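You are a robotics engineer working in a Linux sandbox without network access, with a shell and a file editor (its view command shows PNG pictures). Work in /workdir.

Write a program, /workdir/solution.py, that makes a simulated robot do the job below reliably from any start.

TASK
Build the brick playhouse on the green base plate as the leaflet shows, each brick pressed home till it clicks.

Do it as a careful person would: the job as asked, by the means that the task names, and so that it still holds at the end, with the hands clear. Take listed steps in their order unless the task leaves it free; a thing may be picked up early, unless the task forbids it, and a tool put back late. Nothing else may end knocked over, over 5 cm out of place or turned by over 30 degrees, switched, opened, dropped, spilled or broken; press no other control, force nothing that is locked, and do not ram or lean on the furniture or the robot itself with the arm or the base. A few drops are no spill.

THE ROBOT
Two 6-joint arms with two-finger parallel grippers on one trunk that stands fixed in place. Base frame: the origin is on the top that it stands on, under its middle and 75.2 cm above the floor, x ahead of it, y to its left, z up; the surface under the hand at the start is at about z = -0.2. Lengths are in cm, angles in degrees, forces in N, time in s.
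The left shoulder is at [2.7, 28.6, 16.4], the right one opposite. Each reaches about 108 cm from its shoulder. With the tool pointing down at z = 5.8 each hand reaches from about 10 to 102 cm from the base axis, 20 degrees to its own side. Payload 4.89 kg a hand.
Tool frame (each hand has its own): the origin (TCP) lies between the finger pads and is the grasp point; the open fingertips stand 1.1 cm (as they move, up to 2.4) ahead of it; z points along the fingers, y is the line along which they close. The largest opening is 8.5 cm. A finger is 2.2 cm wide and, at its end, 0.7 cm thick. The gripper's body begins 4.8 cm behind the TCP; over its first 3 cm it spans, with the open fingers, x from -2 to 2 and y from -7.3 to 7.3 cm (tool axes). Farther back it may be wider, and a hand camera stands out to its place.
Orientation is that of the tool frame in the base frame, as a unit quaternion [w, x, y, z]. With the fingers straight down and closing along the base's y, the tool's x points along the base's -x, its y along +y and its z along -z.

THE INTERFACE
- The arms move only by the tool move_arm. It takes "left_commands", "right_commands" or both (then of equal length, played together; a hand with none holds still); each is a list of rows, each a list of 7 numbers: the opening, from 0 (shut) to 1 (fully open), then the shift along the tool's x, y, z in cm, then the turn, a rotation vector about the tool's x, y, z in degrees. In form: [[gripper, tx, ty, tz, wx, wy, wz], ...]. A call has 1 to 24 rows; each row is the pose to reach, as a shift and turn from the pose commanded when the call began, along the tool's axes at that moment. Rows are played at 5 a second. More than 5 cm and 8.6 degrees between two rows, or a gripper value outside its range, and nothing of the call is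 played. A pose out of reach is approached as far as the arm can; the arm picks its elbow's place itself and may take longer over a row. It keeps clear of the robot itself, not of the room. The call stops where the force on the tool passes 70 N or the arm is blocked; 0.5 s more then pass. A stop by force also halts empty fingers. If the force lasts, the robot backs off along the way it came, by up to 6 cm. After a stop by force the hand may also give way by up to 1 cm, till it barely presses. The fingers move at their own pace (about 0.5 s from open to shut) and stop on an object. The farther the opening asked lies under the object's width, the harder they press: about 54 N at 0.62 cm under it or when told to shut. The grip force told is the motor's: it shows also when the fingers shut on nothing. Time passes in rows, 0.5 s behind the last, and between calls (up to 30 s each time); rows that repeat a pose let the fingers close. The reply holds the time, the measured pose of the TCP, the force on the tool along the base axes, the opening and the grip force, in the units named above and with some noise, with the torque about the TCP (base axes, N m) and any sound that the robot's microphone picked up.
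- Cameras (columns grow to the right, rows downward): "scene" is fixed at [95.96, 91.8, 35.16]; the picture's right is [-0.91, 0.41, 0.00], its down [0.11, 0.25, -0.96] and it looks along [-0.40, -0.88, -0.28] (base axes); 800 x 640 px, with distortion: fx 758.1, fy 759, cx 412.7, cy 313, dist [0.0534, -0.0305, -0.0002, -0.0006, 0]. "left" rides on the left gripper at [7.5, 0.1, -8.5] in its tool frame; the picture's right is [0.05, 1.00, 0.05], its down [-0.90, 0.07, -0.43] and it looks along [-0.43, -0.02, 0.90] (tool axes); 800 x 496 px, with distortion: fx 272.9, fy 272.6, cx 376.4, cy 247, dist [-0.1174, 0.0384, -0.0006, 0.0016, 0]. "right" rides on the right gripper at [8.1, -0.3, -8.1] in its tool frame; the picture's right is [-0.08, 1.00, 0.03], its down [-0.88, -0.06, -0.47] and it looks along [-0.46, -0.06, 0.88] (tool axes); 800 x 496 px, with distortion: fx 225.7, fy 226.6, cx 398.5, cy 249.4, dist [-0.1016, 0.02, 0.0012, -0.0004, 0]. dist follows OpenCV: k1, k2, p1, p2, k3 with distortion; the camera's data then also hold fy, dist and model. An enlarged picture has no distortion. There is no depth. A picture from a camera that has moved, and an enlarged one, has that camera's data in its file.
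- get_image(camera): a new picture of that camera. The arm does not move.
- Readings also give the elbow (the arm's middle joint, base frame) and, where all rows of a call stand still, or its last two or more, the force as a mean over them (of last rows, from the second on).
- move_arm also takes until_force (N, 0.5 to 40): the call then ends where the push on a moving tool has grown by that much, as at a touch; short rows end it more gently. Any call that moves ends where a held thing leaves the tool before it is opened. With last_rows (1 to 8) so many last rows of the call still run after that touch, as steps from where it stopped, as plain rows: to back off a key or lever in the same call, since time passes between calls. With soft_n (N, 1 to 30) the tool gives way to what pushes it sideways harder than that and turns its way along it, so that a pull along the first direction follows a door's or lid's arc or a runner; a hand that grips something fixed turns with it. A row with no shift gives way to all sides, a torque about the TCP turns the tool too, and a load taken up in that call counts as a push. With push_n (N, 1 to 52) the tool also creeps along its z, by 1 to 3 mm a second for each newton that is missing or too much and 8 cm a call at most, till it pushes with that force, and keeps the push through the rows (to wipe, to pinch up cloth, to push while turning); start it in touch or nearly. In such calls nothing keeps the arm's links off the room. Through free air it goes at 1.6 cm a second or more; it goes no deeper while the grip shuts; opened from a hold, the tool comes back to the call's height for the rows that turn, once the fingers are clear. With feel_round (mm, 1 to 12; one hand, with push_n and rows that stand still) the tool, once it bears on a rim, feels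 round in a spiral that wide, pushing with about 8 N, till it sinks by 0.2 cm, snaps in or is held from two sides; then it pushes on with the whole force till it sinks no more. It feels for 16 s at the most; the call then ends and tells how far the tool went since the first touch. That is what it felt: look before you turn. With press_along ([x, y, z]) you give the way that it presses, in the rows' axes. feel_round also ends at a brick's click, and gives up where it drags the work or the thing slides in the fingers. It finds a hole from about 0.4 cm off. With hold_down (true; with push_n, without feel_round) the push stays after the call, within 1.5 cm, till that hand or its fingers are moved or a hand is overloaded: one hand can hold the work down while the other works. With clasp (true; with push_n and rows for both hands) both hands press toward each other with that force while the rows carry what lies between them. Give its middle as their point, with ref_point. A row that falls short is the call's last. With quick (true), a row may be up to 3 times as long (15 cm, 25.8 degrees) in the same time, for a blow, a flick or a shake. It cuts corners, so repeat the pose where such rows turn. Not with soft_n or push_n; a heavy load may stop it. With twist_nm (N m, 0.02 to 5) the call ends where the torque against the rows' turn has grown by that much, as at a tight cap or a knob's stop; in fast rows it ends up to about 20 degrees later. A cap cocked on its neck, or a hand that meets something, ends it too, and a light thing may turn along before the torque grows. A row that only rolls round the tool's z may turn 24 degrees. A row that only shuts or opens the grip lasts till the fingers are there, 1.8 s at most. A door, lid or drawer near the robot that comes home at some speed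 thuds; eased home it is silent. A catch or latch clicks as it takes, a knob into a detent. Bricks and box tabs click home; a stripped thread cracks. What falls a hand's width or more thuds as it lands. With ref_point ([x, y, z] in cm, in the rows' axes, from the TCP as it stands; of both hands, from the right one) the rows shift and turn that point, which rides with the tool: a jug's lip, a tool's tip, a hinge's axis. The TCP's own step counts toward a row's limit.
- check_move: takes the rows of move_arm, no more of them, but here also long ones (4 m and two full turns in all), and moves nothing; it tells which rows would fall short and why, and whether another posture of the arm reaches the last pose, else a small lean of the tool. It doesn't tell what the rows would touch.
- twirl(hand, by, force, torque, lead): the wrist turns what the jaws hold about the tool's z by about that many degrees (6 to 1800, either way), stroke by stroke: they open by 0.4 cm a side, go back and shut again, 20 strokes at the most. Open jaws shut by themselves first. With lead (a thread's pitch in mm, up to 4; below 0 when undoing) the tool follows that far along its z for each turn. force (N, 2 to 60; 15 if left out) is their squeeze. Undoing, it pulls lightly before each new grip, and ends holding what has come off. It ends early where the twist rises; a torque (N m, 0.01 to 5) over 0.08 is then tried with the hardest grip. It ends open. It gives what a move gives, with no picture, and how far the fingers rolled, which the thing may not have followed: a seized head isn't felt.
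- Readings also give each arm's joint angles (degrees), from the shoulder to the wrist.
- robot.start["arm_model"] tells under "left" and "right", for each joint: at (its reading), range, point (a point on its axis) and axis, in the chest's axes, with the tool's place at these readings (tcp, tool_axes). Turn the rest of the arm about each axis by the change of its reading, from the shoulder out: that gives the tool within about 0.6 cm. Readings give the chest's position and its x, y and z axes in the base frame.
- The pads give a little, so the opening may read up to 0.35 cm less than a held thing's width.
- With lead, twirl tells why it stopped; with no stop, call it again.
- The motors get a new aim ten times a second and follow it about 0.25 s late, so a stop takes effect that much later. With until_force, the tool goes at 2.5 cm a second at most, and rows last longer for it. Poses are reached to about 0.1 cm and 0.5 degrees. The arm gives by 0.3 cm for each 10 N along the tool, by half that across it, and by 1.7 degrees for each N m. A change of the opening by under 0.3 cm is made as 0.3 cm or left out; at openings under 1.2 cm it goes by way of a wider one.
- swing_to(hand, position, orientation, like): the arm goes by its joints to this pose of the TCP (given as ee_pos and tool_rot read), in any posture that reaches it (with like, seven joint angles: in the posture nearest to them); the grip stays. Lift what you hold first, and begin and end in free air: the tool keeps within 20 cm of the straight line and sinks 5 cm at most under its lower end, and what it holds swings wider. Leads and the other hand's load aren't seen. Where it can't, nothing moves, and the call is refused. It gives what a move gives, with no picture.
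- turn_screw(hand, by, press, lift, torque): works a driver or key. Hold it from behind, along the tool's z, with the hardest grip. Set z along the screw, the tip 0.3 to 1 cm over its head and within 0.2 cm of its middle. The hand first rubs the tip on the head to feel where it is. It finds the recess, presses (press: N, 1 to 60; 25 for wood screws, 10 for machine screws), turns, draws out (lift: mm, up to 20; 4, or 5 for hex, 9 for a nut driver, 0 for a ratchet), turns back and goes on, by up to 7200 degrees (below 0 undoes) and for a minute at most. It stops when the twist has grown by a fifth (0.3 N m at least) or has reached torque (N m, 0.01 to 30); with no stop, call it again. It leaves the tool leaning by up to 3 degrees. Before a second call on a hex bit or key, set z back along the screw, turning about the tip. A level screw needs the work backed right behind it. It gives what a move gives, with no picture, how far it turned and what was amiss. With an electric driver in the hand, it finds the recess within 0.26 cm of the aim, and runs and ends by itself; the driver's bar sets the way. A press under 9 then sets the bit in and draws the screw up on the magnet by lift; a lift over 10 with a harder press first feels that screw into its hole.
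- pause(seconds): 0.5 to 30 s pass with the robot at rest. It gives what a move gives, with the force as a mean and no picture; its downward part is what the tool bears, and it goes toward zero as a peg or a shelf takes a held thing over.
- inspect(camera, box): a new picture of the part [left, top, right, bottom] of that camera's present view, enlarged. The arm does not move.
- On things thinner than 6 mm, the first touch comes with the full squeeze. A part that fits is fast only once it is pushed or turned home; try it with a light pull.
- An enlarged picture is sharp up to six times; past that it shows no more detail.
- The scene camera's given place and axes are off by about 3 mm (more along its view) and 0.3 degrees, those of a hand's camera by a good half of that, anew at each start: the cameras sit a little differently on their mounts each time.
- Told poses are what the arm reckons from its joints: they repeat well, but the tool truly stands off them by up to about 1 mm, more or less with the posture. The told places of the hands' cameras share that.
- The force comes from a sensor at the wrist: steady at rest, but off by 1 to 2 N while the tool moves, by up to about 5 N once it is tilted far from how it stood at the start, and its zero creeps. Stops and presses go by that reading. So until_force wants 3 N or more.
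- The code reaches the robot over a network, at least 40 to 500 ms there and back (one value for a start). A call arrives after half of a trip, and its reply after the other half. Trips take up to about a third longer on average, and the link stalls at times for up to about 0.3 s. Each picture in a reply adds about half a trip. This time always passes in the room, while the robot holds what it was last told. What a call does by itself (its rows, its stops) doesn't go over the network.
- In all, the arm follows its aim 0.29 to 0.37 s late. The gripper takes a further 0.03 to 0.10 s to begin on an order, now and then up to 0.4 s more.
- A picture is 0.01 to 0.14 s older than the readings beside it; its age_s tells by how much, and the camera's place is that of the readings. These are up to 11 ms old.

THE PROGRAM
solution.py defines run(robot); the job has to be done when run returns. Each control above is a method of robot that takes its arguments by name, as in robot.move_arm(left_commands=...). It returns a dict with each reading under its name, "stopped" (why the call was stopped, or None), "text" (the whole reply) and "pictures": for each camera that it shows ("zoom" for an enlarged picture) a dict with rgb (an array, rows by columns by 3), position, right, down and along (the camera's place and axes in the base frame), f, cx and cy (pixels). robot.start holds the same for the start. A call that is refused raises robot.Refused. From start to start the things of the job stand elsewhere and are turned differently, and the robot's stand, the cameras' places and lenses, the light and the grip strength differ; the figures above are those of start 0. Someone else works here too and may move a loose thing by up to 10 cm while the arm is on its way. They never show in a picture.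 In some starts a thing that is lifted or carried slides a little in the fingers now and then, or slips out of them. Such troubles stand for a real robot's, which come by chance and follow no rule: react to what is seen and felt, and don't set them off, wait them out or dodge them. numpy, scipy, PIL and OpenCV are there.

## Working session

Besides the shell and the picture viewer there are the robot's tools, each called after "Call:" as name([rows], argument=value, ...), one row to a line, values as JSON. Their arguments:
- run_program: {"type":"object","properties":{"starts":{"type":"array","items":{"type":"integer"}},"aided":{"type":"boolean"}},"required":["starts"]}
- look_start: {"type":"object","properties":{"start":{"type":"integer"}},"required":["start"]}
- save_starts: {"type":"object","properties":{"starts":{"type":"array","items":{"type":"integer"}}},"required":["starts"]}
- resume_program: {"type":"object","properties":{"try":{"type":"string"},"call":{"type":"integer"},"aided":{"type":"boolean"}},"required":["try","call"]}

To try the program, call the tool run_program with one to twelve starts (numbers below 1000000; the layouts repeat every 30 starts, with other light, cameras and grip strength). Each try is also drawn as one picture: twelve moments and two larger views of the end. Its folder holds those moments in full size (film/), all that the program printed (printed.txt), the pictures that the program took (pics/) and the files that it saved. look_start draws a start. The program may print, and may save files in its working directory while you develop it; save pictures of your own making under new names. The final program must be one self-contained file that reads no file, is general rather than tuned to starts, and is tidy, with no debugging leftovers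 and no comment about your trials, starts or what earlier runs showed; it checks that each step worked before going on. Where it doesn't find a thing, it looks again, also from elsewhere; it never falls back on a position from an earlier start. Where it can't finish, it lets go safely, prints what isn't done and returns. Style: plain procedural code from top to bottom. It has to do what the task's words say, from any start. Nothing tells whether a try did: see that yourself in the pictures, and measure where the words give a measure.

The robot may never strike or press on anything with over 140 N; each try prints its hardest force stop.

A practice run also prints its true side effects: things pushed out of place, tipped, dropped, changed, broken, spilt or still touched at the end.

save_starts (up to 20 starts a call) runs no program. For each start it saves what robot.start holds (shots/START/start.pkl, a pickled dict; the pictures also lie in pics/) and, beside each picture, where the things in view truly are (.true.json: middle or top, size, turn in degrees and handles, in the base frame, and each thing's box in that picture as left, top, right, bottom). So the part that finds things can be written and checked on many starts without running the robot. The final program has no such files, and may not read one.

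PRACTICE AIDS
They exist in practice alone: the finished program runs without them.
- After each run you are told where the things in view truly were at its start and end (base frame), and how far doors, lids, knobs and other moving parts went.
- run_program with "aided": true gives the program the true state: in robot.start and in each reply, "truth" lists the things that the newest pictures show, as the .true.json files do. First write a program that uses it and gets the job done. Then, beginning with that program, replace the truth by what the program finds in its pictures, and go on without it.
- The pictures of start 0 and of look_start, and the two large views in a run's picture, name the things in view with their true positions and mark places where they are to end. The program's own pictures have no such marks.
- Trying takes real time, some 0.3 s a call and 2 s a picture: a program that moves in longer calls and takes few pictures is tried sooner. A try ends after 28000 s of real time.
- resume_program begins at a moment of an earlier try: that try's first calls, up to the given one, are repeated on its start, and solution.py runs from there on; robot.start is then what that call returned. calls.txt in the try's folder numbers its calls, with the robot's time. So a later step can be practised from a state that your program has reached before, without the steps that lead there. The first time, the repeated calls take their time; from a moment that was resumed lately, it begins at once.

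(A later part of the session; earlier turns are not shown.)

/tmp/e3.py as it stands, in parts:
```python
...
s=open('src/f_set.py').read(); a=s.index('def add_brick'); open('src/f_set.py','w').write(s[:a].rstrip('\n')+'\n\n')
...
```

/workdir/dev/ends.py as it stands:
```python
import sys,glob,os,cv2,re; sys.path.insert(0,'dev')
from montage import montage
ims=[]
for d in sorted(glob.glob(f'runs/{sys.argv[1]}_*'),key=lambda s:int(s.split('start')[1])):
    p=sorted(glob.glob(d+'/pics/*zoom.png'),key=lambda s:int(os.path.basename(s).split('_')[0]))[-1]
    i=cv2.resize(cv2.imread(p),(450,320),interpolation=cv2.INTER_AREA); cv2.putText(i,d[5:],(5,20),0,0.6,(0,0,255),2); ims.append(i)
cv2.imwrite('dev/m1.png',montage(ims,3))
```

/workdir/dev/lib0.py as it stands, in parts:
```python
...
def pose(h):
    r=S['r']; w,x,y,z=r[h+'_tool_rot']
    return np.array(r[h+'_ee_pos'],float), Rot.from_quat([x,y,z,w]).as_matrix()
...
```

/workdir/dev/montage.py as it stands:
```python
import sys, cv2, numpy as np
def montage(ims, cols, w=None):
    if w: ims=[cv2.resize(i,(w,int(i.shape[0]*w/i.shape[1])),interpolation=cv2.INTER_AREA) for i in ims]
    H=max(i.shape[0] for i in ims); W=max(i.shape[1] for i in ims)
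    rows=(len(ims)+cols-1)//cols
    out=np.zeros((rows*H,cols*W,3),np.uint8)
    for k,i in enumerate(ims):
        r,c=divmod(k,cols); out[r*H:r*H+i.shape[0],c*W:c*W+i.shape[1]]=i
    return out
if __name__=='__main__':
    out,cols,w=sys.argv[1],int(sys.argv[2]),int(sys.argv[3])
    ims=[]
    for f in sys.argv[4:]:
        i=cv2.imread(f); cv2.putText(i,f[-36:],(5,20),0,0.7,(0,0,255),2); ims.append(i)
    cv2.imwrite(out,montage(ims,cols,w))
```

Call:
run_program(starts=[7,9,10,11,12,13,14,15])

```text
start 7: the program ran to its end; ended at 1267 s after 678 calls; force stops 0; side effects: none; picture: runs/018_start7/film.png
truly, at the start (base frame, cm): green base plate middle [54.9, 4.2, 0.1], turned 112.0 degrees; brown two-by-four brick middle [59.3, 51.9, 1.6], turned 54.0 degrees; brown two-by-four brick middle [39.3, -17.2, 1.6], turned -101.0 degrees; brown two-by-four brick middle [48.9, -15.0, 1.6], turned -16.0 degrees; white one-by-two window frame middle [64.4, -36.5, 2.5], turned 136.0 degrees; yellow two-by-four brick middle [50.0, 52.2, 1.6], turned -167.0 degrees; yellow two-by-four brick middle [43.9, -30.2, 1.6], turned -176.0 degrees; yellow two-by-two brick middle [43.7, -25.4, 1.6], turned -76.0 degrees; yellow two-by-two brick middle [52.3, 31.2, 1.6], turned 172.0 degrees; yellow two-by-four brick middle [47.5, 39.1, 1.6], turned 85.0 degrees; yellow two-by-four brick middle [63.5, 29.4, 1.6], turned 29.0 degrees; yellow two-by-six brick middle [41.2, 53.2, 1.6], turned 115.0 degrees; red three-by-three sloped brick middle [60.4, -14.8, 1.6], turned 17.0 degrees; red three-by-three sloped brick middle [62.2, -29.3, 1.6], turned 147.0 degrees; red three-by-three sloped brick middle [34.8, -31.2, 1.6], turned 46.0 degrees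; red three-by-three sloped brick middle [54.0, -25.1, 1.6], turned 118.0 degrees
truly, at the end (base frame, cm): green base plate middle [55.2, 3.8, 0.1], turned 111.0 degrees; brown two-by-four brick middle [57.3, 2.9, 1.4], turned 21.0 degrees; brown two-by-four brick middle [54.0, -1.8, 1.4], turned 111.0 degrees; brown two-by-four brick middle [59.6, -3.1, 1.4], turned 21.0 degrees; white one-by-two window frame middle [53.2, -2.1, 4.3], turned 111.0 degrees; yellow two-by-four brick middle [54.3, 1.7, 3.3], turned 21.0 degrees; yellow two-by-four brick middle [54.3, 1.7, 5.2], turned -159.0 degrees; yellow two-by-two brick middle [58.8, 3.5, 3.3], turned -159.0 degrees; yellow two-by-two brick middle [61.1, -2.5, 3.3], turned 111.0 degrees; yellow two-by-four brick middle [56.6, -4.2, 3.3], turned 21.0 degrees; yellow two-by-four brick middle [56.6, -4.2, 5.2], turned 21.0 degrees; yellow two-by-six brick middle [59.9, 0.5, 5.3], turned -69.0 degrees; red three-by-three sloped brick middle [55.6, -3.8, 7.2], turned -69.0 degrees; red three-by-three sloped brick middle [60.1, -2.0, 7.2], turned -69.0 degrees; red three-by-three sloped brick middle [58.3, 2.4, 7.2], turned 111.0 degrees; red three-by-three sloped brick middle [53.9, 0.7, 7.2], turned 111.0 degrees
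built 19 real 1483

start 9: the program ran to its end; ended at 962 s after 571 calls; force stops 0; side effects: none; picture: runs/018_start9/film.png
truly, at the start (base frame, cm): green base plate middle [51.6, -11.3, 0.2], turned 174.0 degrees; brown two-by-four brick middle [52.0, -45.4, 1.6], turned 158.0 degrees; brown two-by-four brick middle [57.4, -29.0, 1.6], turned 61.0 degrees; brown two-by-four brick middle [33.3, -51.2, 1.6], turned -103.0 degrees; white one-by-two window frame middle [65.1, 16.0, 2.6], turned -21.0 degrees; yellow two-by-four brick middle [50.3, 30.5, 1.6], turned 83.0 degrees; yellow two-by-four brick middle [60.7, 21.2, 1.6], turned -104.0 degrees; yellow two-by-two brick middle [38.0, -37.5, 1.6], turned 91.0 degrees; yellow two-by-two brick middle [69.0, 9.5, 1.6], turned 172.0 degrees; yellow two-by-four brick middle [39.4, 23.4, 1.6], turned -46.0 degrees; yellow two-by-four brick middle [48.7, -32.5, 1.6], turned 30.0 degrees; yellow two-by-six brick middle [35.6, -31.2, 1.6], turned -122.0 degrees; red three-by-three sloped brick middle [65.4, 28.4, 1.6], turned -105.0 degrees; red three-by-three sloped brick middle [68.8, -28.3, 0.8], turned -62.0 degrees; red three-by-three sloped brick middle [42.1, 14.3, 1.6], turned 87.0 degrees; red three-by-three sloped brick middle [57.2, 29.0, 1.6], turned 19.0 degrees
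truly, at the end (base frame, cm): green base plate middle [51.4, -11.1, 0.2], turned 175.0 degrees; brown two-by-four brick middle [59.5, -10.2, 1.5], turned -95.0 degrees; brown two-by-four brick middle [55.9, -14.7, 1.5], turned -5.0 degrees; brown two-by-four brick middle [53.1, -9.7, 1.5], turned 85.0 degrees; white one-by-two window frame middle [55.8, -15.5, 4.4], turned 175.0 degrees; yellow two-by-four brick middle [59.2, -13.4, 3.4], turned 85.0 degrees; yellow two-by-four brick middle [59.2, -13.4, 5.3], turned -95.0 degrees; yellow two-by-two brick middle [59.6, -8.6, 3.4], turned -5.0 degrees; yellow two-by-two brick middle [53.2, -8.1, 3.4], turned -5.0 degrees; yellow two-by-four brick middle [52.8, -12.8, 3.4], turned -95.0 degrees; yellow two-by-four brick middle [52.8, -12.8, 5.3], turned -95.0 degrees; yellow two-by-six brick middle [56.4, -8.3, 5.3], turned 175.0 degrees; red three-by-three sloped brick middle [53.6, -13.7, 7.2], turned 175.0 degrees; red three-by-three sloped brick middle [54.0, -8.9, 7.2], turned 175.0 degrees; red three-by-three sloped brick middle [58.8, -9.3, 7.2], turned -5.0 degrees; red three-by-three sloped brick middle [58.4, -14.1, 7.2], turned -5.0 degrees
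built 19 real 1214

start 10: the program ran to its end; ended at 1170 s after 644 calls; force stops 0; side effects: none; picture: runs/018_start10/film.png
truly, at the start (base frame, cm): green base plate middle [46.3, 1.5, 0.3], turned 35.0 degrees; brown two-by-four brick middle [74.1, -42.6, 1.4], turned 56.0 degrees; brown two-by-four brick middle [41.7, 31.0, 1.8], turned -87.0 degrees; brown two-by-four brick middle [40.4, 17.1, 1.6], turned -101.0 degrees; white one-by-two window frame middle [53.9, -21.4, 2.7], turned -151.0 degrees; yellow two-by-four brick middle [50.9, 41.6, 1.8], turned 46.0 degrees; yellow two-by-four brick middle [54.3, 36.1, 1.8], turned -88.0 degrees; yellow two-by-two brick middle [39.5, -22.2, 1.8], turned 40.0 degrees; yellow two-by-two brick middle [59.3, 36.7, 1.8], turned -143.0 degrees; yellow two-by-four brick middle [47.4, -34.8, 1.8], turned 59.0 degrees; yellow two-by-four brick middle [44.2, -26.4, 1.8], turned -147.0 degrees; yellow two-by-six brick middle [47.6, 25.8, 1.8], turned -90.0 degrees; red three-by-three sloped brick middle [60.6, -18.4, 1.8], turned 7.0 degrees; red three-by-three sloped brick middle [66.5, -40.2, 1.8], turned -133.0 degrees; red three-by-three sloped brick middle [49.2, -43.1, 1.8], turned -75.0 degrees; red three-by-three sloped brick middle [58.7, -29.5, 1.8], turned -37.0 degrees
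truly, at the end (base frame, cm): green base plate middle [45.7, -5.4, 0.3], turned 35.0 degrees; brown two-by-four brick middle [46.1, -3.2, 1.6], turned 125.0 degrees; brown two-by-four brick middle [51.3, 0.5, 1.6], turned -55.0 degrees; brown two-by-four brick middle [51.4, -5.3, 1.6], turned 35.0 degrees; white one-by-two window frame middle [51.9, -6.0, 4.5], turned -145.0 degrees; yellow two-by-four brick middle [53.1, -2.2, 3.5], turned 125.0 degrees; yellow two-by-four brick middle [53.1, -2.2, 5.5], turned -55.0 degrees; yellow two-by-two brick middle [50.4, 1.8, 3.5], turned 35.0 degrees; yellow two-by-two brick middle [45.2, -1.9, 3.5], turned -55.0 degrees; yellow two-by-four brick middle [47.9, -5.8, 3.5], turned -55.0 degrees; yellow two-by-four brick middle [47.9, -5.8, 5.5], turned -55.0 degrees; yellow two-by-six brick middle [47.8, -0.1, 5.5], turned -145.0 degrees; red three-by-three sloped brick middle [52.9, -3.3, 7.4], turned 35.0 degrees; red three-by-three sloped brick middle [46.3, -2.1, 7.4], turned -145.0 degrees; red three-by-three sloped brick middle [49.0, -6.0, 7.4], turned -145.0 degrees; red three-by-three sloped brick middle [50.2, 0.7, 7.4], turned 35.0 degrees
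built 19 real 1429

start 11: the program ran to its end; ended at 1033 s after 659 calls; force stops 0; side effects: none; picture: runs/018_start11/film.png
truly, at the start (base frame, cm): green base plate middle [47.2, 11.1, -0.1], turned -178.0 degrees; brown two-by-four brick middle [53.0, -38.2, 1.4], turned 81.0 degrees; brown two-by-four brick middle [48.6, -14.4, 1.4], turned 121.0 degrees; brown two-by-four brick middle [67.2, 48.6, 1.4], turned 103.0 degrees; white one-by-two window frame middle [65.9, -19.3, 2.3], turned 68.0 degrees; yellow two-by-four brick middle [60.6, 49.1, 1.4], turned -56.0 degrees; yellow two-by-four brick middle [63.5, 31.1, 1.4], turned 117.0 degrees; yellow two-by-two brick middle [39.5, -10.1, 1.4], turned 63.0 degrees; yellow two-by-two brick middle [68.4, 40.3, 1.4], turned 100.0 degrees; yellow two-by-four brick middle [42.8, -22.3, 1.4], turned -74.0 degrees; yellow two-by-four brick middle [52.1, 50.0, 1.4], turned 14.0 degrees; yellow two-by-six brick middle [57.9, 40.1, 1.4], turned -5.0 degrees; red three-by-three sloped brick middle [60.1, -15.2, 1.4], turned -165.0 degrees; red three-by-three sloped brick middle [55.0, -28.7, 1.4], turned 24.0 degrees; red three-by-three sloped brick middle [43.2, -39.3, 1.1], turned 33.0 degrees; red three-by-three sloped brick middle [56.5, -21.9, 1.4], turned -12.0 degrees
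truly, at the end (base frame, cm): green base plate middle [46.9, 11.1, -0.1], turned -179.0 degrees; brown two-by-four brick middle [51.7, 8.0, 1.2], turned -179.0 degrees; brown two-by-four brick middle [54.8, 12.9, 1.2], turned -89.0 degrees; brown two-by-four brick middle [48.4, 12.7, 1.2], turned 91.0 degrees; white one-by-two window frame middle [51.7, 7.2, 4.1], turned 1.0 degrees; yellow two-by-four brick middle [48.5, 9.5, 5.1], turned -89.0 degrees; yellow two-by-four brick middle [54.9, 9.7, 5.1], turned 91.0 degrees; yellow two-by-two brick middle [54.8, 14.5, 3.1], turned 1.0 degrees; yellow two-by-two brick middle [48.4, 14.3, 3.1], turned -89.0 degrees; yellow two-by-four brick middle [54.9, 9.7, 3.1], turned -89.0 degrees; yellow two-by-four brick middle [48.5, 9.5, 3.1], turned -89.0 degrees; yellow two-by-six brick middle [51.6, 14.4, 5.1], turned 1.0 degrees; red three-by-three sloped brick middle [49.3, 8.7, 7.0], turned -179.0 degrees; red three-by-three sloped brick middle [49.2, 13.5, 7.0], turned -179.0 degrees; red three-by-three sloped brick middle [54.1, 8.8, 7.0], turned 1.0 degrees; red three-by-three sloped brick middle [54.0, 13.6, 7.0], turned 1.0 degrees
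built 19 real 1201

start 12: the program ran to its end; ended at 1043 s after 566 calls; force stops 0; side effects: none; picture: runs/018_start12/film.png
truly, at the start (base frame, cm): green base plate middle [44.9, 6.6, 0.1], turned 15.0 degrees; brown two-by-four brick middle [43.3, -35.3, 1.6], turned -70.0 degrees; brown two-by-four brick middle [46.6, -25.3, 1.6], turned -151.0 degrees; brown two-by-four brick middle [49.2, 44.0, 1.6], turned -25.0 degrees; white one-by-two window frame middle [60.9, -43.7, 2.5], turned -48.0 degrees; yellow two-by-four brick middle [60.3, 45.1, 1.6], turned 106.0 degrees; yellow two-by-four brick middle [34.6, 20.3, 1.3], turned 173.0 degrees; yellow two-by-two brick middle [42.6, -20.0, 1.6], turned -40.0 degrees; yellow two-by-two brick middle [67.7, 43.0, 1.6], turned -44.0 degrees; yellow two-by-four brick middle [49.8, -18.0, 1.6], turned 65.0 degrees; yellow two-by-four brick middle [53.1, 21.4, 1.6], turned 131.0 degrees; yellow two-by-six brick middle [62.4, 21.4, 1.6], turned -109.0 degrees; red three-by-three sloped brick middle [58.0, -26.8, 1.6], turned -81.0 degrees; red three-by-three sloped brick middle [53.8, -37.6, 1.6], turned 66.0 degrees; red three-by-three sloped brick middle [36.0, -34.0, 1.6], turned 48.0 degrees; red three-by-three sloped brick middle [56.8, -18.9, 1.6], turned -137.0 degrees
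truly, at the end (base frame, cm): green base plate middle [44.7, 6.6, 0.1], turned 15.0 degrees; brown two-by-four brick middle [52.0, 10.1, 1.4], turned 105.0 degrees; brown two-by-four brick middle [50.2, 4.7, 1.4], turned -165.0 degrees; brown two-by-four brick middle [45.8, 8.5, 1.4], turned 105.0 degrees; white one-by-two window frame middle [50.4, 3.9, 4.3], turned -165.0 degrees; yellow two-by-four brick middle [52.8, 7.0, 5.3], turned 105.0 degrees; yellow two-by-four brick middle [46.7, 5.4, 5.3], turned -75.0 degrees; yellow two-by-two brick middle [51.6, 11.7, 3.3], turned 15.0 degrees; yellow two-by-two brick middle [45.4, 10.1, 3.3], turned 105.0 degrees; yellow two-by-four brick middle [46.7, 5.4, 3.3], turned -75.0 degrees; yellow two-by-four brick middle [52.8, 7.0, 3.3], turned 105.0 degrees; yellow two-by-six brick middle [48.5, 10.9, 5.3], turned -165.0 degrees; red three-by-three sloped brick middle [52.3, 6.1, 7.2], turned 15.0 degrees; red three-by-three sloped brick middle [46.4, 9.5, 7.2], turned -165.0 degrees; red three-by-three sloped brick middle [51.1, 10.7, 7.2], turned 15.0 degrees; red three-by-three sloped brick middle [47.6, 4.8, 7.2], turned -165.0 degrees
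built 19 real 1213

start 13: the program ran to its end; ended at 1035 s after 660 calls; force stops 0; side effects: none; picture: runs/018_start13/film.png
truly, at the start (base frame, cm): green base plate middle [51.1, 3.6, 0.5], turned -51.0 degrees; brown two-by-four brick middle [49.4, -23.7, 2.0], turned -49.0 degrees; brown two-by-four brick middle [42.2, -28.1, 2.0], turned 17.0 degrees; brown two-by-four brick middle [65.0, 24.3, 2.0], turned 97.0 degrees; white one-by-two window frame middle [71.4, -36.2, 2.9], turned 116.0 degrees; yellow two-by-four brick middle [47.6, 23.5, 2.0], turned -150.0 degrees; yellow two-by-four brick middle [39.6, 41.2, 2.0], turned -159.0 degrees; yellow two-by-two brick middle [38.4, -18.9, 2.0], turned -104.0 degrees; yellow two-by-two brick middle [54.2, 45.0, 2.0], turned 59.0 degrees; yellow two-by-four brick middle [57.2, 23.4, 2.0], turned -82.0 degrees; yellow two-by-four brick middle [54.1, -15.8, 2.0], turned -162.0 degrees; yellow two-by-six brick middle [55.6, 35.0, 2.0], turned 114.0 degrees; red three-by-three sloped brick middle [61.5, -15.3, 2.0], turned 95.0 degrees; red three-by-three sloped brick middle [57.3, -38.6, 2.0], turned -158.0 degrees; red three-by-three sloped brick middle [49.1, -38.1, 2.0], turned -28.0 degrees; red three-by-three sloped brick middle [59.6, -25.3, 2.0], turned -145.0 degrees
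truly, at the end (base frame, cm): green base plate middle [50.6, 3.9, 0.5], turned -51.0 degrees; brown two-by-four brick middle [51.1, -1.9, 1.8], turned -51.0 degrees; brown two-by-four brick middle [56.9, -1.3, 1.8], turned 39.0 degrees; brown two-by-four brick middle [52.9, 3.6, 1.8], turned -141.0 degrees; white one-by-two window frame middle [50.5, -2.4, 4.7], turned -51.0 degrees; yellow two-by-four brick middle [50.4, 1.6, 3.7], turned 39.0 degrees; yellow two-by-four brick middle [54.4, -3.4, 3.7], turned -141.0 degrees; yellow two-by-two brick middle [58.1, -0.3, 3.7], turned -141.0 degrees; yellow two-by-two brick middle [54.1, 4.6, 3.7], turned 39.0 degrees; yellow two-by-four brick middle [54.4, -3.4, 5.7], turned -141.0 degrees; yellow two-by-four brick middle [50.4, 1.6, 5.7], turned -141.0 degrees; yellow two-by-six brick middle [56.1, 2.2, 5.7], turned 129.0 degrees; red three-by-three sloped brick middle [53.2, -3.2, 7.6], turned -51.0 degrees; red three-by-three sloped brick middle [57.0, -0.2, 7.6], turned -51.0 degrees; red three-by-three sloped brick middle [54.0, 3.5, 7.6], turned 129.0 degrees; red three-by-three sloped brick middle [50.2, 0.5, 7.6], turned 129.0 degrees
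built 19 real 1254

start 14: the program ran to its end; ended at 1131 s after 576 calls; force stops 0; side effects: none; picture: runs/018_start14/film.png
truly, at the start (base frame, cm): green base plate middle [55.8, 5.0, 0.3], turned -14.0 degrees; brown two-by-four brick middle [49.9, 21.1, 1.7], turned -67.0 degrees; brown two-by-four brick middle [41.6, 40.8, 1.7], turned -139.0 degrees; brown two-by-four brick middle [66.9, -21.0, 1.7], turned -64.0 degrees; white one-by-two window frame middle [60.2, 27.7, 2.7], turned 40.0 degrees; yellow two-by-four brick middle [41.0, -35.8, 1.7], turned -92.0 degrees; yellow two-by-four brick middle [59.1, -17.8, 1.7], turned 173.0 degrees; yellow two-by-two brick middle [50.4, 32.9, 1.7], turned 88.0 degrees; yellow two-by-two brick middle [58.3, 22.1, 1.7], turned 53.0 degrees; yellow two-by-four brick middle [53.7, 42.9, 1.7], turned -97.0 degrees; yellow two-by-four brick middle [40.7, -15.0, 1.7], turned 34.0 degrees; yellow two-by-six brick middle [46.7, -34.7, 1.7], turned -109.0 degrees; red three-by-three sloped brick middle [69.4, 36.2, 1.7], turned -163.0 degrees; red three-by-three sloped brick middle [64.2, -46.5, 0.9], turned -111.0 degrees; red three-by-three sloped brick middle [41.6, 22.8, 1.7], turned -166.0 degrees; red three-by-three sloped brick middle [59.1, 34.3, 1.7], turned 4.0 degrees
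truly, at the end (base frame, cm): green base plate middle [55.4, 4.7, 0.3], turned -14.0 degrees; brown two-by-four brick middle [63.6, 4.3, 1.6], turned 76.0 degrees; brown two-by-four brick middle [57.4, 5.9, 1.6], turned -104.0 degrees; brown two-by-four brick middle [59.3, 0.4, 1.6], turned -14.0 degrees; white one-by-two window frame middle [59.1, -0.3, 4.5], turned -14.0 degrees; yellow two-by-four brick middle [62.8, 1.2, 5.4], turned -104.0 degrees; yellow two-by-four brick middle [62.8, 1.2, 3.5], turned 76.0 degrees; yellow two-by-two brick middle [64.0, 5.9, 3.5], turned -104.0 degrees; yellow two-by-two brick middle [57.7, 7.4, 3.5], turned 166.0 degrees; yellow two-by-four brick middle [56.6, 2.8, 3.5], turned 76.0 degrees; yellow two-by-four brick middle [56.6, 2.8, 5.4], turned -104.0 degrees; yellow two-by-six brick middle [60.9, 6.6, 5.4], turned 166.0 degrees; red three-by-three sloped brick middle [57.2, 1.8, 7.4], turned 166.0 degrees; red three-by-three sloped brick middle [61.8, 0.6, 7.3], turned -14.0 degrees; red three-by-three sloped brick middle [63.0, 5.3, 7.4], turned -14.0 degrees; red three-by-three sloped brick middle [58.3, 6.5, 7.3], turned 166.0 degrees
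built 19 real 1317

start 15: the program ran to its end; ended at 872 s after 612 calls; force stops 1, the hardest at 70 N; side effects: none; picture: runs/018_start15/film.png
truly, at the start (base frame, cm): green base plate middle [49.9, -5.6, 0.1], turned 178.0 degrees; brown two-by-four brick middle [55.2, -24.2, 1.6], turned 128.0 degrees; brown two-by-four brick middle [43.3, 15.9, 1.6], turned -39.0 degrees; brown two-by-four brick middle [58.2, 20.1, 1.6], turned 52.0 degrees; white one-by-two window frame middle [63.5, -36.1, 2.5], turned 25.0 degrees; yellow two-by-four brick middle [46.8, -34.6, 1.6], turned -19.0 degrees; yellow two-by-four brick middle [53.2, 42.8, 1.3], turned -73.0 degrees; yellow two-by-two brick middle [66.5, -22.7, 1.6], turned 85.0 degrees; yellow two-by-two brick middle [48.0, 42.8, 0.8], turned -20.0 degrees; yellow two-by-four brick middle [41.3, -37.9, 1.6], turned 147.0 degrees; yellow two-by-four brick middle [62.8, 39.2, 1.6], turned 62.0 degrees; yellow two-by-six brick middle [41.0, 39.5, 1.6], turned -129.0 degrees; red three-by-three sloped brick middle [66.5, -30.8, 1.6], turned -96.0 degrees; red three-by-three sloped brick middle [57.4, -46.6, 1.6], turned 8.0 degrees; red three-by-three sloped brick middle [43.8, -48.4, 1.6], turned -61.0 degrees; red three-by-three sloped brick middle [60.6, -28.3, 1.6], turned 77.0 degrees
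truly, at the end (base frame, cm): green base plate middle [50.1, -5.6, 0.1], turned 179.0 degrees; brown two-by-four brick middle [54.8, -8.9, 1.4], turned 179.0 degrees; brown two-by-four brick middle [51.7, -4.0, 1.4], turned 89.0 degrees; brown two-by-four brick middle [58.1, -4.2, 1.4], turned 89.0 degrees; white one-by-two window frame middle [54.8, -9.7, 4.3], turned -1.0 degrees; yellow two-by-four brick middle [58.0, -7.4, 5.2], turned -91.0 degrees; yellow two-by-four brick middle [51.6, -7.2, 5.2], turned -91.0 degrees; yellow two-by-two brick middle [58.2, -2.6, 3.3], turned 89.0 degrees; yellow two-by-two brick middle [51.8, -2.4, 3.3], turned 89.0 degrees; yellow two-by-four brick middle [58.0, -7.4, 3.3], turned 89.0 degrees; yellow two-by-four brick middle [51.7, -7.2, 3.3], turned -91.0 degrees; yellow two-by-six brick middle [55.0, -2.5, 5.2], turned 179.0 degrees; red three-by-three sloped brick middle [57.3, -3.4, 7.2], turned -1.0 degrees; red three-by-three sloped brick middle [57.2, -8.2, 7.2], turned -1.0 degrees; red three-by-three sloped brick middle [52.4, -8.0, 7.2], turned 179.0 degrees; red three-by-three sloped brick middle [52.5, -3.2, 7.2], turned 179.0 degrees
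built 19 real 1075
```

```bash
cd /workdir; cp -r src /tmp/src_018; mkdir -p dev/keep && cp -r src dev/keep/src_018; python3 dev/sum.py 018; python3 dev/stand.py 018; python3 dev/ends.py 018
```

```text
018_start7 ok 19 clicks 19 Fmax 52.6 b12@340:TAKEFAILx6,SHORTx6 b14@452:top,TAKEFAILx2 b15@507:top,TAKEFAIL,LAY,find,RELAY
018_start9 ok 19 clicks 20 Fmax 31.6 b11@300:STAND b14@382:top b15@412:top b16@443:POP,noclick b17@472:noclick b19@530:STAND,low5
018_start10 ok 19 clicks 20 Fmax 30.7 prep:LEANT,huntx8 b12@344:POP b14@395:top b15@426:SLIP,top,TAKEFAIL,survey,RELAY b16@511:SLIP,LAY,find b17@549:noclick b18@580:noclick
018_start11 ok 19 clicks 19 Fmax 32.3 b5@148:TAKEFAIL,find b14@372:SLIP,top,TAKEFAIL,LAY,find b15@426:SLIP,top,TAKEFAILx8 b18@581:LAY,find,RELAY
018_start12 ok 19 clicks 19 Fmax 29.8 b8@222:LEANTx3 b10@271:STAND b14@372:top,TAKEFAILx2 b15@422:top b17@476:noclick
018_start13 ok 19 clicks 19 Fmax 35.3 b3@98:top b4@134:LAYx2,findx2,hunt b5@206:top b9@320:top b12@409:top b14@471:top b15@502:THUD,SLIP,top,LAY,find
018_start14 ok 19 clicks 19 Fmax 38.0 b14@379:top b15@410:top b16@441:THUD,SLIP,LAY,find b18@506:top
018_start15 ok 19 clicks 19 Fmax 54.5 b4@127:noclick b14@384:top,TAKEFAIL b15@430:top,TAKEFAILx2 b16@480:noclick b17@511:noclick,TAKEFAIL,find,low4
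018_start7 [33.7  4.4 -4.1] moved [ 1.5 -0.3 -3.9]
018_start9 [27.3 -9.5  3.2] moved [-0.8  1.9  3. ]
018_start10 [30.6 -9.3  3.7] moved [1.9 0.9 5.2]
018_start11 [31.3  4.5  0. ] moved [ 1.  -0.4 -2.3]
018_start12 [27.8  4.8 -1.7] moved [ 2.8  0.2 -6.6]
018_start13 [27.7  1.3  3.8] moved [ 0.5 -0.3 -1.2]
018_start14 [28.2  3.2 -1.6] moved [ 2.2 -6.1 -2.4]
018_start15 [27.4  1.4  7.5] moved [ 0.1 -0.1 -0.1]
```

View /workdir/dev/m1.png

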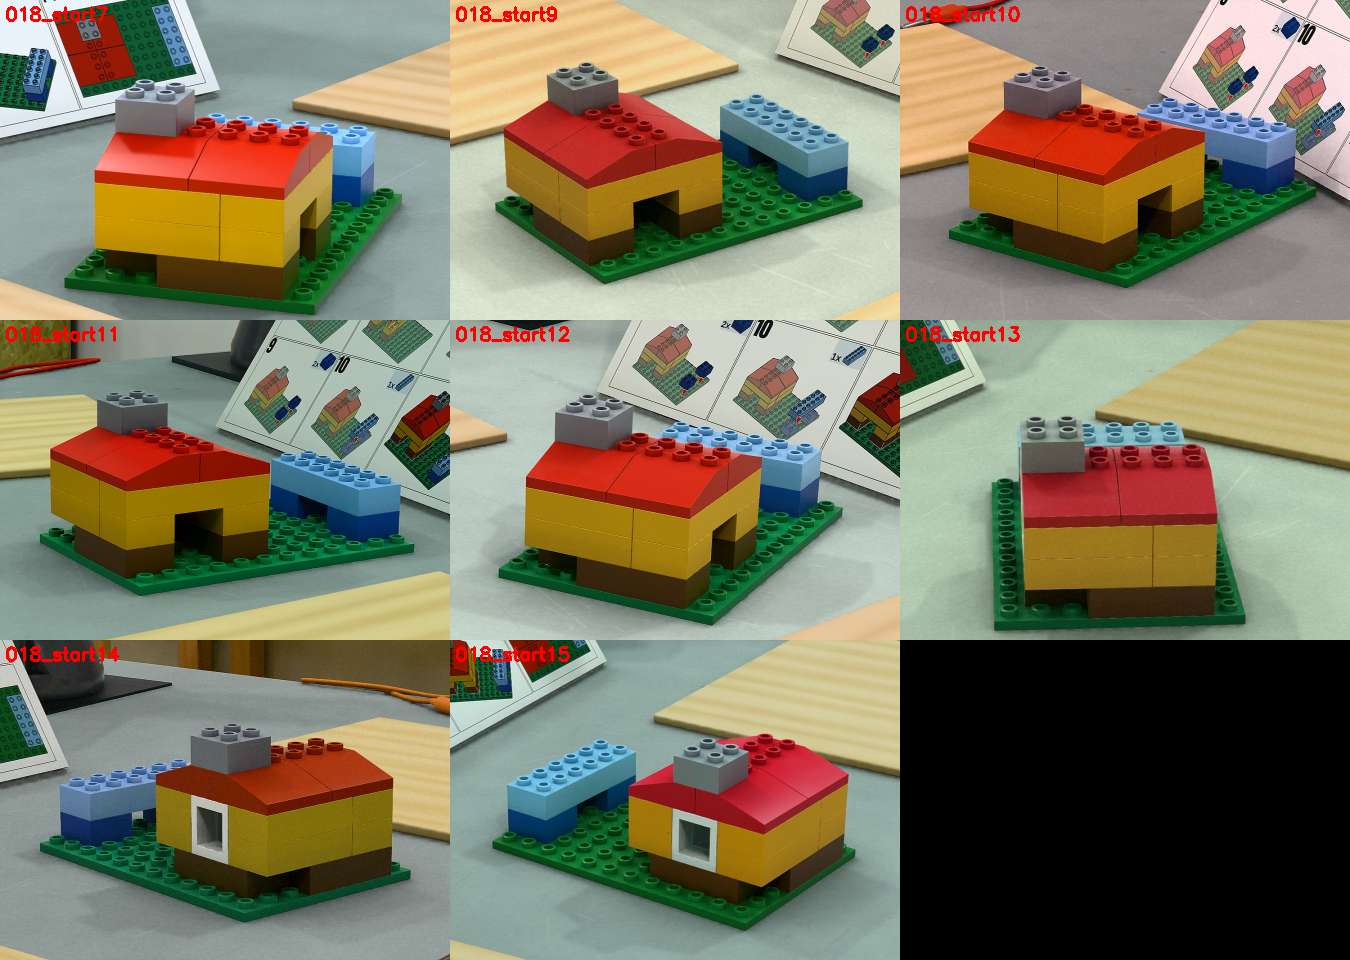

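```bash
cd /workdir && cat > dev/seg.sh <<'E'
#!/bin/bash
# seg.sh RUN FROM TO [drop]: log lines of those calls
awk -F'[][]' -v a=$2 -v b=$3 '$2>=a && $2<=b' /workdir/runs/$1/log.txt | grep -v -E "lift = True|track_plate = True|inspect_brick|> add_brick|press_from_above = |  seen |${4:-zzzz}" | sed -E 's/ +/ /g; s/ T \[[^]]*\]//; s/choose_pick = //; s/stopped in row/row/; s/; the commanded pose.*//' | cut -c1-${W:-170}
E
chmod +x dev/seg.sh; echo "== 7"; W=260 dev/seg.sh 018_start7 340 362; echo "== 7 b14"; dev/seg.sh 018_start7 452 482;  echo "== 11"; dev/seg.sh 018_start11 372 400; dev/seg.sh 018_start11 426 470
```

```text
== 7
[340] find_under_hand = q0.95 gap8.52[ 0.07 -0.02 -7.75]y180.0t[ 0.3 -0.4]
[340] seat_error = (0.032, [-0.04 -0.04 -0.06 -0.07]) 
[340] add_brick = True 
[340] === brick 12 t 661.4 real 729
[340] pick(right roof slope [ 35.05 -31.23 0.35]y135.5t[-9.5 12. ] q1.00 v33 tips[ 0. -0.6 0.92]y-90.0t[0. 0.] w4.8 gap5.8 c-0.3) 
[344] pick(right roof slope [ 35.11 -31.21 0.42]y134.9t[-8.9 11.4] q0.96 v33 tips[ 0. -0.6 0.92]y-90.0t[0. 0.] w4.8 gap5.8 c-0.3) 
[348] move r 4 [ 34.2 -30.62 5.49]y45.1t[-11.8 -9.8] F [-0.7, -0.6, 0.3] gap 5.71 right hand out of reach, approached as far as the arm can: row 3 (row 3: the arm would meet the robot's body; short by 0.3 cm and 0.0 degrees)
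[351] take = False 
[351] pick(right roof slope [ 35.11 -31.21 0.42]y134.9t[-8.9 11.4] q0.96 v33 tips[ 0. -0.6 0.92]y-90.0t[0. 0.] w4.8 gap5.8 c-0.3) 
[354] pick(right roof slope [ 35.15 -31.26 0.57]y135.3t[-9. 12.7] q0.96 v33 tips[ 0. -0.6 0.92]y-90.0t[0. 0.] w4.8 gap5.8 c-0.3) 
[358] move r 4 [ 34.4 -30.57 5.19]y45.6t[-12.1 -9.5] F [-0.5, -0.7, 0.7] gap 5.8 right hand out of reach, approached as far as the arm can: row 5 (row 5: the arm would meet the robot's body; short by 0.4 cm and 0.0 degrees)
[361] take = False 
[361] pick(right roof slope [ 35.15 -31.26 0.57]y135.3t[-9. 12.7] q0.96 v33 tips[ 0. -0.6 0.92]y-90.0t[0. 0.] w4.8 gap5.8 c-0.3) 
== 7 b14
[452] find_under_hand = q1.00 gap8.52[ 0.56 -0.02 -7.89]y-90.3t[-3.7 -1.9]
[452] seat_error = (0.042, [-0.07 -0.07 -0.04 -0.05]) 
[452] add_brick = True 
[452] === brick 14 t 846.5 real 946
[452] pick(right roof slope [ 62.2 -29.35 0.41]y-123.1t[-1. 0.1] q0.92 v28 tips[0.8 1.6 2.09]y0.0t[0. 0.] w0.9 gap1.9 c3.5) 
[455] pick(right roof slope [ 62.24 -29.31 0.53]y-123.2t[0.1 0.2] q0.92 v28 tips[0.8 1.6 2.09]y0.0t[0. 0.] w0.9 gap1.9 c3.5) 
[459] move r 4 [ 63.15 -30.89 4.93]y-123.4t[-0. -0.3] F [-0.3, -0.2, -0.4] gap 1.92
[460] move r [ 63.18 -30.89 5.18]y-123.4t[ 0. -0.2] F [-1.5, -0.1, 6.2] gap 0.0
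[462] take = False 
[462] pick(right roof slope [ 62.24 -29.31 0.53]y-123.2t[0.1 0.2] q0.92 v28 tips[0.8 1.6 2.09]y0.0t[0. 0.] w0.9 gap1.9 c3.5) 
[465] pick(right roof slope [ 62.17 -29.23 0.49]y-123.3t[ 0.1 -0.1] q0.93 v32 tips[0.8 1.6 2.09]y0.0t[0. 0.] w0.9 gap1.9 c3.5) 
[469] move r 4 [ 63.07 -30.79 4.94]y-123.0t[-0.2 -0.1] F [-0.5, -0.4, -0.2] gap 1.96
[470] move r [ 63.09 -30.82 5.19]y-123.0t[-0.3 0. ] F [-1.4, -0.2, 6.2] gap 0.0
[472] take = False 
[472] pick(right roof slope [ 62.17 -29.23 0.49]y-123.3t[ 0.1 -0.1] q0.93 v32 tips[0.8 1.6 2.09]y0.0t[0. 0.] w0.9 gap1.9 c3.5) 
[475] pick(right roof slope [ 62.31 -29.31 0.49]y-123.1t[-0.1 0.1] q0.92 v32 tips[0.8 1.6 2.09]y0.0t[0. 0.] w0.9 gap1.9 c3.5) 
[479] move r 4 [ 63.17 -30.85 5.05]y-123.2t[-0.1 -0.1] F [-0.3, 0.0, -0.4] gap 1.96
[482] watch_stand False [34.8 4.6 0. ]y-9.0t[0. 0.]
[482] take = True 
[482] seat_error = (27.975, [-4.52 -4.55 -4.47 -4.5 ]) 
== 11
[372] find_under_hand = q0.99 gap8.51[ 0.54 0.04 -7.63]y-89.9t[0.1 0. ]
[372] seat_error = (0.050, [-0.06 -0.07 -0.07 -0.08]) 
[372] add_brick = True 
[372] === brick 14 t 599.9 real 701
[372] pick(right roof slope [ 56.49 -21.79 0. ]y77.9t[ 0.1 -0. ] q1.00 v18 tips[0.8 1.6 2.09]y0.0t[0. 0.] w0.9 gap1.9 c3.4) 
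[375] pick(right roof slope [ 56.48 -21.85 0.14]y77.9t[0.1 0.3] q0.96 v18 tips[0.8 1.6 2.09]y0.0t[0. 0.] w0.9 gap1.9 c3.4) 
[379] move r 4 [ 55.05 -20.64 4.61]y78.2t[ 0.3 -0.1] F [0.0, 0.2, 0.6] gap 1.93
[380] move r [ 55.1 -20.65 4.84]y78.2t[ 0.1 -0.1] F [-0.3, 0.2, 5.4] gap 0.0
[382] take = False 
[382] pick(right roof slope [ 56.48 -21.85 0.14]y77.9t[0.1 0.3] q0.96 v18 tips[0.8 1.6 2.09]y0.0t[0. 0.] w0.9 gap1.9 c3.4) 
[385] pick(right roof slope [ 56.48 -21.85 0.14]y77.9t[0.1 0.3] q0.96 v18 tips[0.8 1.6 2.09]y0.0t[0. 0.] w0.9 gap1.9 c3.4) 
[389] move r 4 [ 55.13 -20.49 4.55]y79.4t[-5.8 1.1] F [-0.2, 0.0, 0.2] gap 1.93
[390] move r [ 55.19 -20.52 4.79]y79.1t[-6.4 1. ] F [-0.5, -1.2, 5.2] gap 0.92
[391] move r [ 55.16 -20.47 5.66]y79.4t[-5.8 1.1] F [-0.2, 0.1, -0.1] gap 0.0 row 3 (right hand): the held thing left the tool
[392] take = True 
[392] seat_error = (35.707, [-4.11 -4.57 -4.19 -4.66]) 
[392] > lay_down (right, [ 57. -21.75 0.22]y79.2t[-5.5 1.2])
[394] > find_again (right, roof slope, [ 55.16 -20.47 5.66])
[396] find_again = None 
[396] lay_down = None 
[396] pick(right roof slope [ 59.87 -22.3 0.05]y75.6t[0.3 0.2] q0.98 v18 tips[0.8 1.6 2.09]y0.0t[0. 0.] w0.9 gap1.9 c3.4) 
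[399] pick(right roof slope [ 59.85 -22.34 0.11]y75.5t[0.1 0.2] q0.96 v18 tips[0.8 1.6 2.09]y0.0t[0. 0.] w0.9 gap1.9 c3.4) 
[426] find_under_hand = q0.92 gap8.51[-0.13 0.92 -8.33]y0.2t[0.6 0.1]
[426] seat_error = (0.006, [0. 0.01 0. 0.01]) 
[426] add_brick = True 
[426] === brick 15 t 675.0 real 797
[426] pick(right roof slope [ 55.02 -28.69 0.03]y114.9t[ 0.1 -0.1] q0.98 v17 tips[-0.8 1.6 2.09]y180.0t[0. 0.] w0.9 gap1.9 c3.3) 
[429] pick(right roof slope [ 55.02 -28.69 0.03]y114.9t[ 0.1 -0.1] q0.98 v17 tips[-0.8 1.6 2.09]y180.0t[0. 0.] w0.9 gap1.9 c3.3) 
[433] move r 4 [ 53.96 -30.02 4.67]y-65.1t[-0.1 -0.5] F [0.2, 0.3, 0.0] gap 1.96
[434] move r [ 53.98 -30. 4.87]y-65.1t[-0.1 -0.5] F [-1.2, 0.4, 5.9] gap 0.0
[436] take = False 
[436] pick(right roof slope [ 55.02 -28.69 0.03]y114.9t[ 0.1 -0.1] q0.98 v17 tips[-0.8 1.6 2.09]y180.0t[0. 0.] w0.9 gap1.9 c3.3) 
[439] pick(right roof slope [ 55.02 -28.69 0.03]y114.9t[ 0.1 -0.1] q0.98 v17 tips[-0.8 1.6 2.09]y180.0t[0. 0.] w0.9 gap1.9 c3.3) 
[443] move r 4 [ 54.4 -29.77 4.62]y-64.7t[-0.2 -0.4] F [-0.1, 0.0, 0.0] gap 1.96
[444] move r [ 54.4 -29.77 4.86]y-64.7t[-0.1 -0.5] F [-0.4, -0.3, 0.9] gap 0.0 row 2 (right hand): the held thing left the tool
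[446] take = False 
[446] pick(right roof slope [ 55.02 -28.69 0.03]y114.9t[ 0.1 -0.1] q0.98 v17 tips[-0.8 1.6 2.09]y180.0t[0. 0.] w0.9 gap1.9 c3.3) 
[449] pick(right roof slope [ 55.02 -28.69 0.03]y114.9t[ 0.1 -0.1] q0.98 v17 tips[-0.8 1.6 2.09]y180.0t[0. 0.] w0.9 gap1.9 c3.3) 
[453] move r 4 [ 54.01 -30.16 4.76]y-63.6t[5.7 1.5] F [-0.2, 0.1, 1.3] gap 1.93
[455] move r [ 54.04 -30.11 4.85]y-63.5t[5.8 1.7] F [-0.7, 0.7, 4.6] gap 0.59
[456] take = False 
[456] pick(right roof slope [ 55.02 -28.69 0.03]y114.9t[ 0.1 -0.1] q0.98 v17 tips[-0.8 1.6 2.09]y180.0t[0. 0.] w0.9 gap1.9 c3.3) 
[459] pick(right roof slope [ 55.02 -28.69 0.03]y114.9t[ 0.1 -0.1] q0.98 v17 tips[-0.8 1.6 2.09]y180.0t[0. 0.] w0.9 gap1.9 c3.3) 
[463] move r 4 [ 54.26 -30.07 4.85]y-61.4t[3.9 1.8] F [-0.3, 0.2, 0.3] gap 1.96
[466] take = False 
[466] pick(right roof slope [ 55.02 -28.69 0.03]y114.9t[ 0.1 -0.1] q0.98 v17 tips[-0.8 1.6 2.09]y180.0t[0. 0.] w0.9 gap1.9 c3.3) 
[469] pick(right roof slope [ 55.02 -28.69 0.03]y114.9t[ 0.1 -0.1] q0.98 v17 tips[-0.8 1.6 2.09]y180.0t[0. 0.] w0.9 gap1.9 c3.3) 
```

```bash
cd /workdir && python3 - <<'E'
import glob,re
for f in sorted(glob.glob('runs/01[68]*/log.txt')):
    L=open(f).read().split('\n'); out=[]
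    for i,l in enumerate(L):
        m=re.search(r'move . 4 \[([^\]]*)\]y([-\d.]+)t\[([^\]]*)\] F \[([^\]]*)\].* gap (1\.\d+)',l)
        if m:
            z=float(m[1].split()[2]); s=f"t{float(m[3].split()[0]):.0f} g{m[5][:3]} "; 
            for k in L[i+1:i+14]:
                n=re.search(r'move . \[([^\]]*)\].* F \[([^\]]*)\].* gap ([\d.]+)',k)
                if n and 'up' not in s: s+=f"up{float(n[1].split()[2])-z:.2f}>{n[3]} "
                if 'take = False' in k: s+='FAIL'; break
                if 'left the tool' in k and 'up0.' not in s[-14:]: s+='SLIP'; break
                if 'lay_down' in k: s+='LAY'; break
                n=re.search(r'find_under_hand.*gap([\d.]+)\[([^\]]*)\]y([-\d.]+)t\[([^\]]*)\]',k)
                if n: s+=f"ok gap{n[1]} z{n[2].split()[2]} t{n[4].split()}"; break
            out.append(s)
    print(f[5:-8],' | '.join(out).replace("'",''))
E
```

```text
016_start10 
016_start34 t-0 g1.9 ok gap0.91 z-4.51 t[0.2, -0.6] | t0 g1.9 ok gap0.91 z-4.51 t[-0.3, 0.2]
016_start5 t0 g1.9 ok gap0.93 z-4.5 t[-0.2, -0.1] | t0 g1.8 ok gap0.93 z-4.53 t[0.2, 0.1]
016_start7 t0 g1.9 up0.21>0.0 FAIL | t-0 g1.8 ok gap0.92 z-4.52 t[-0.4, 0.1]
016_start8 t-0 g1.9 ok gap0.93 z-4.56 t[-0., -0.1] | t0 g1.8 ok gap0.93 z-4.5 t[0.1, 0.2]
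016_start9 t-0 g1.9 up0.00>0.92 ok gap0.92 z-4.48 t[0.4, -0.7] | t0 g1.9 up-0.01>0.92 ok gap0.92 z-4.48 t[0.2, 0.]
018_start10 t-0 g1.9 ok gap0.94 z-4.51 t[-0.2, -0.1] | t0 g1.9 FAIL | t0 g1.9 ok gap0.94 z-4.54 t[-0.3, 0.4] | t-0 g1.9 ok gap0.94 z-4.44 t[0.3, -0.2]
018_start11 t0 g1.9 up0.23>0.0 FAIL | t-6 g1.9 up0.24>0.92 LAY | t0 g1.9 ok gap0.92 z-4.56 t[-0.1, -0.5] | t-0 g1.9 up0.20>0.0 FAIL | t-0 g1.9 up0.24>0.0 FAIL | t6 g1.9 up0.09>0.59 FAIL | t4 g1.9 FAIL | t2 g1.9 FAIL | t-0 g1.9 FAIL | t6 g1.8 up0.15>0.0 FAIL | t0 g1.9 ok gap0.92 z-4.55 t[0.2, -0.2]
018_start12 t-0 g1.9 up0.20>0.0 FAIL | t-1 g1.9 up0.12>0.0 FAIL | t-0 g1.9 ok gap0.92 z-4.51 t[-0.1, -0.5] | t0 g1.9 ok gap0.92 z-4.6 t[-0.1, 0.1]
018_start13 t-0 g1.9 ok gap0.92 z-4.49 t[0.1, -0.2] | t0 g1.8 up9.87>0.0 SLIP | t-0 g1.9 ok gap0.92 z-4.58 t[-0., 0.4]
018_start14 t-0 g1.9 ok gap0.92 z-4.47 t[0.2, -0.3] | t-0 g1.9 ok gap0.92 z-4.48 t[0.1, -0.1]
018_start15 t0 g1.9 up0.24>0.0 FAIL | t0 g1.9 ok gap0.92 z-4.51 t[0.2, 0.1] | t0 g1.9 FAIL | t0 g1.9 up0.20>0.0 FAIL | t0 g1.9 ok gap0.92 z-4.41 t[-0., -0.1]
018_start7 t-0 g1.9 up0.25>0.0 FAIL | t-0 g1.9 up0.25>0.0 FAIL | t-0 g1.9 ok gap0.92 z-4.55 t[0.1, 4.5] | t0 g1.9 up0.21>0.0 FAIL | t0 g1.9 ok gap0.92 z-4.54 t[0.1, -0.1]
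018_start9 t0 g1.9 ok gap0.92 z-4.57 t[0.2, 0.4] | t0 g1.9 ok gap0.92 z-4.5 t[-0.1, -0.1]
```

```bash
cd /workdir && echo "== 15"; grep -n "hardest" runs/018_start15/log.txt | head -1 | cut -c1-330; W=150 dev/seg.sh 018_start15 511 545 "find_under|seat_err"; echo "== leant"; grep -h -B2 -A1 leant runs/018_start1[02]/log.txt | sed -E 's/ +/ /g; s/ T \[[^]]*\]//' | cut -c1-200; echo "== stand 14, 12"; grep -h "watch_stand True" runs/018_start14/log.txt runs/018_start12/log.txt
```

```text
== 15
[511] add_brick = True 
[511] === brick 17 t 727.8 real 887
[511] pick(left blue 2x2 [49.26 30.05 0.27]y20.4t[-0.2 0.2] q1.00 v160 tips[-0. 0. 0.92]y0.0t[0. 0.] w3.2 gap4.2 c-0.5) 
[515] pick(left blue 2x2 [49.18 30.08 0.41]y-159.5t[ 0.1 -0.6] q0.98 v160 tips[-0. 0. 0.92]y0.0t[0. 0.] w3.2 gap4.2 c-0.5) 
[517] take = False 
[517] pick(left blue 2x2 [49.18 30.08 0.41]y-159.5t[ 0.1 -0.6] q0.98 v160 tips[-0. 0. 0.92]y0.0t[0. 0.] w3.2 gap4.2 c-0.5) 
[520] None 
[520] > find_again (left, blue 2x2, [49.18 30.08 0.41])
[520] find_again = None 
[520] pick(left blue 2x2 [46.28 25.76 0.36]y20.1t[-0.3 -0.6] q0.98 v159 tips[-0. 0. 0.92]y0.0t[0. 0.] w3.2 gap4.2 c-0.5) 
[523] pick(left blue 2x2 [46.21 25.73 0.42]y20.0t[-0.6 0.8] q0.96 v159 tips[-0. 0. 0.92]y0.0t[0. 0.] w3.2 gap4.2 c-0.5) 
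[527] move l 4 [46.3 25.82 3.63]y20.0t[-0.3 -0.2] F [-0.7, 0.2, 0.3] gap 4.2
[530] take = True 
[534] move l 5 [42.12 -2.31 5.49]y178.7t[-0.5 0.1] F [-0.4, -0.3, -0.1] gap 3.16
[536] move l 5 [42.09 -2.27 3.92]y178.7t[-0.2 0.8] F [-0.4, -0.4, 1.0] gap 3.16 row 12 
[538] move l [42.09 -2.27 3.91]y178.7t[-0.4 0.6] F [-1.7, 1.2, 7.9] gap 3.16
[539] move l [42.09 -2.27 3.92]y178.7t[-0.4 0.8] F [0.4, 0.8, 14.1] gap 3.16
[540] move l [42.11 -2.27 3.91]y178.7t[-0.2 0.5] F [-2.4, 1.6, 21.7] gap 3.16
[541] press = False 
[542] move l 5 [42.01 -2.32 3.9 ]y179.2t[-0. 0.3] F [-0.6, -0.3, 0.9] gap 3.16 row 10 
[544] move l 5 [42.07 -2.2 3.79]y178.7t[-0.5 -0. ] F [-1.4, 0.4, 3.7] gap 3.16
== leant
[66] loose brown 2x4 [41.57 30.9 0.45]y-87.2t[-0.5 -0.1] q0.95 v46
[66] > track_down (view, brown 2x4)
[68] move r [ 76.53 -43.48 20.05]y-69.8t[-0.2 0.1] F [-0.1, -0.1, 0.2] gap 8.46 the right upper arm leant on something, up to 4 N
[69] track_down = None 
--
[222] choose_pick = pick(left yellow 2x2 [67.68 42.92 0.33]y136.1t[ 0.9 -0.4] q0.97 v154 tips[0. 0. 0.92]y-90.0t[0. 0.] w3.2 gap4.2 c0.9) 
[226] choose_pick = pick(left yellow 2x2 [67.72 42.94 0.24]y-43.9t[-0.2 -0.5] q1.00 v154 tips[0. 0. 0.92]y-90.0t[0. 0.] w3.2 gap4.2 c0.9) 
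[229] move l [67.82 43. 5.68]y-43.9t[-0.1 -0.7] F [0.4, 0.3, -0.5] gap 4.16 the left upper arm leant on something, up to 9 N
[230] move l 4 [67.67 42.96 3.61]y-43.9t[ 0.2 -0.3] F [0.0, 0.3, -0.5] gap 4.16 the left upper arm leant on something, up to 8 N
[231] move l [67.66 42.96 3.61]y-43.9t[ 0.2 -0.3] F [0.2, 0.2, -0.2] gap 3.17 the left upper arm leant on something, up to 8 N
[232] lift = True 
== stand 14, 12
[2]  watch_stand True [28.6  3.1  0. ]y-1.8t[0. 0.]
[54]   watch_stand True [29.9  3.   0. ]y-5.7t[0. 0.]
[491]    watch_stand True [30.6 -3.   0. ]y-4.5t[0. 0.]
[2]  watch_stand True [29.3  5.5  0. ]y-5.1t[0. 0.]
[56]   watch_stand True [30.6  5.3  0. ]y-9.0t[0. 0.]
[158]    watch_stand True [31.3  5.4  0. ]y-10.5t[0. 0.]
[278]    watch_stand True [30.4  5.3  0. ]y-9.3t[0. 0.]
```

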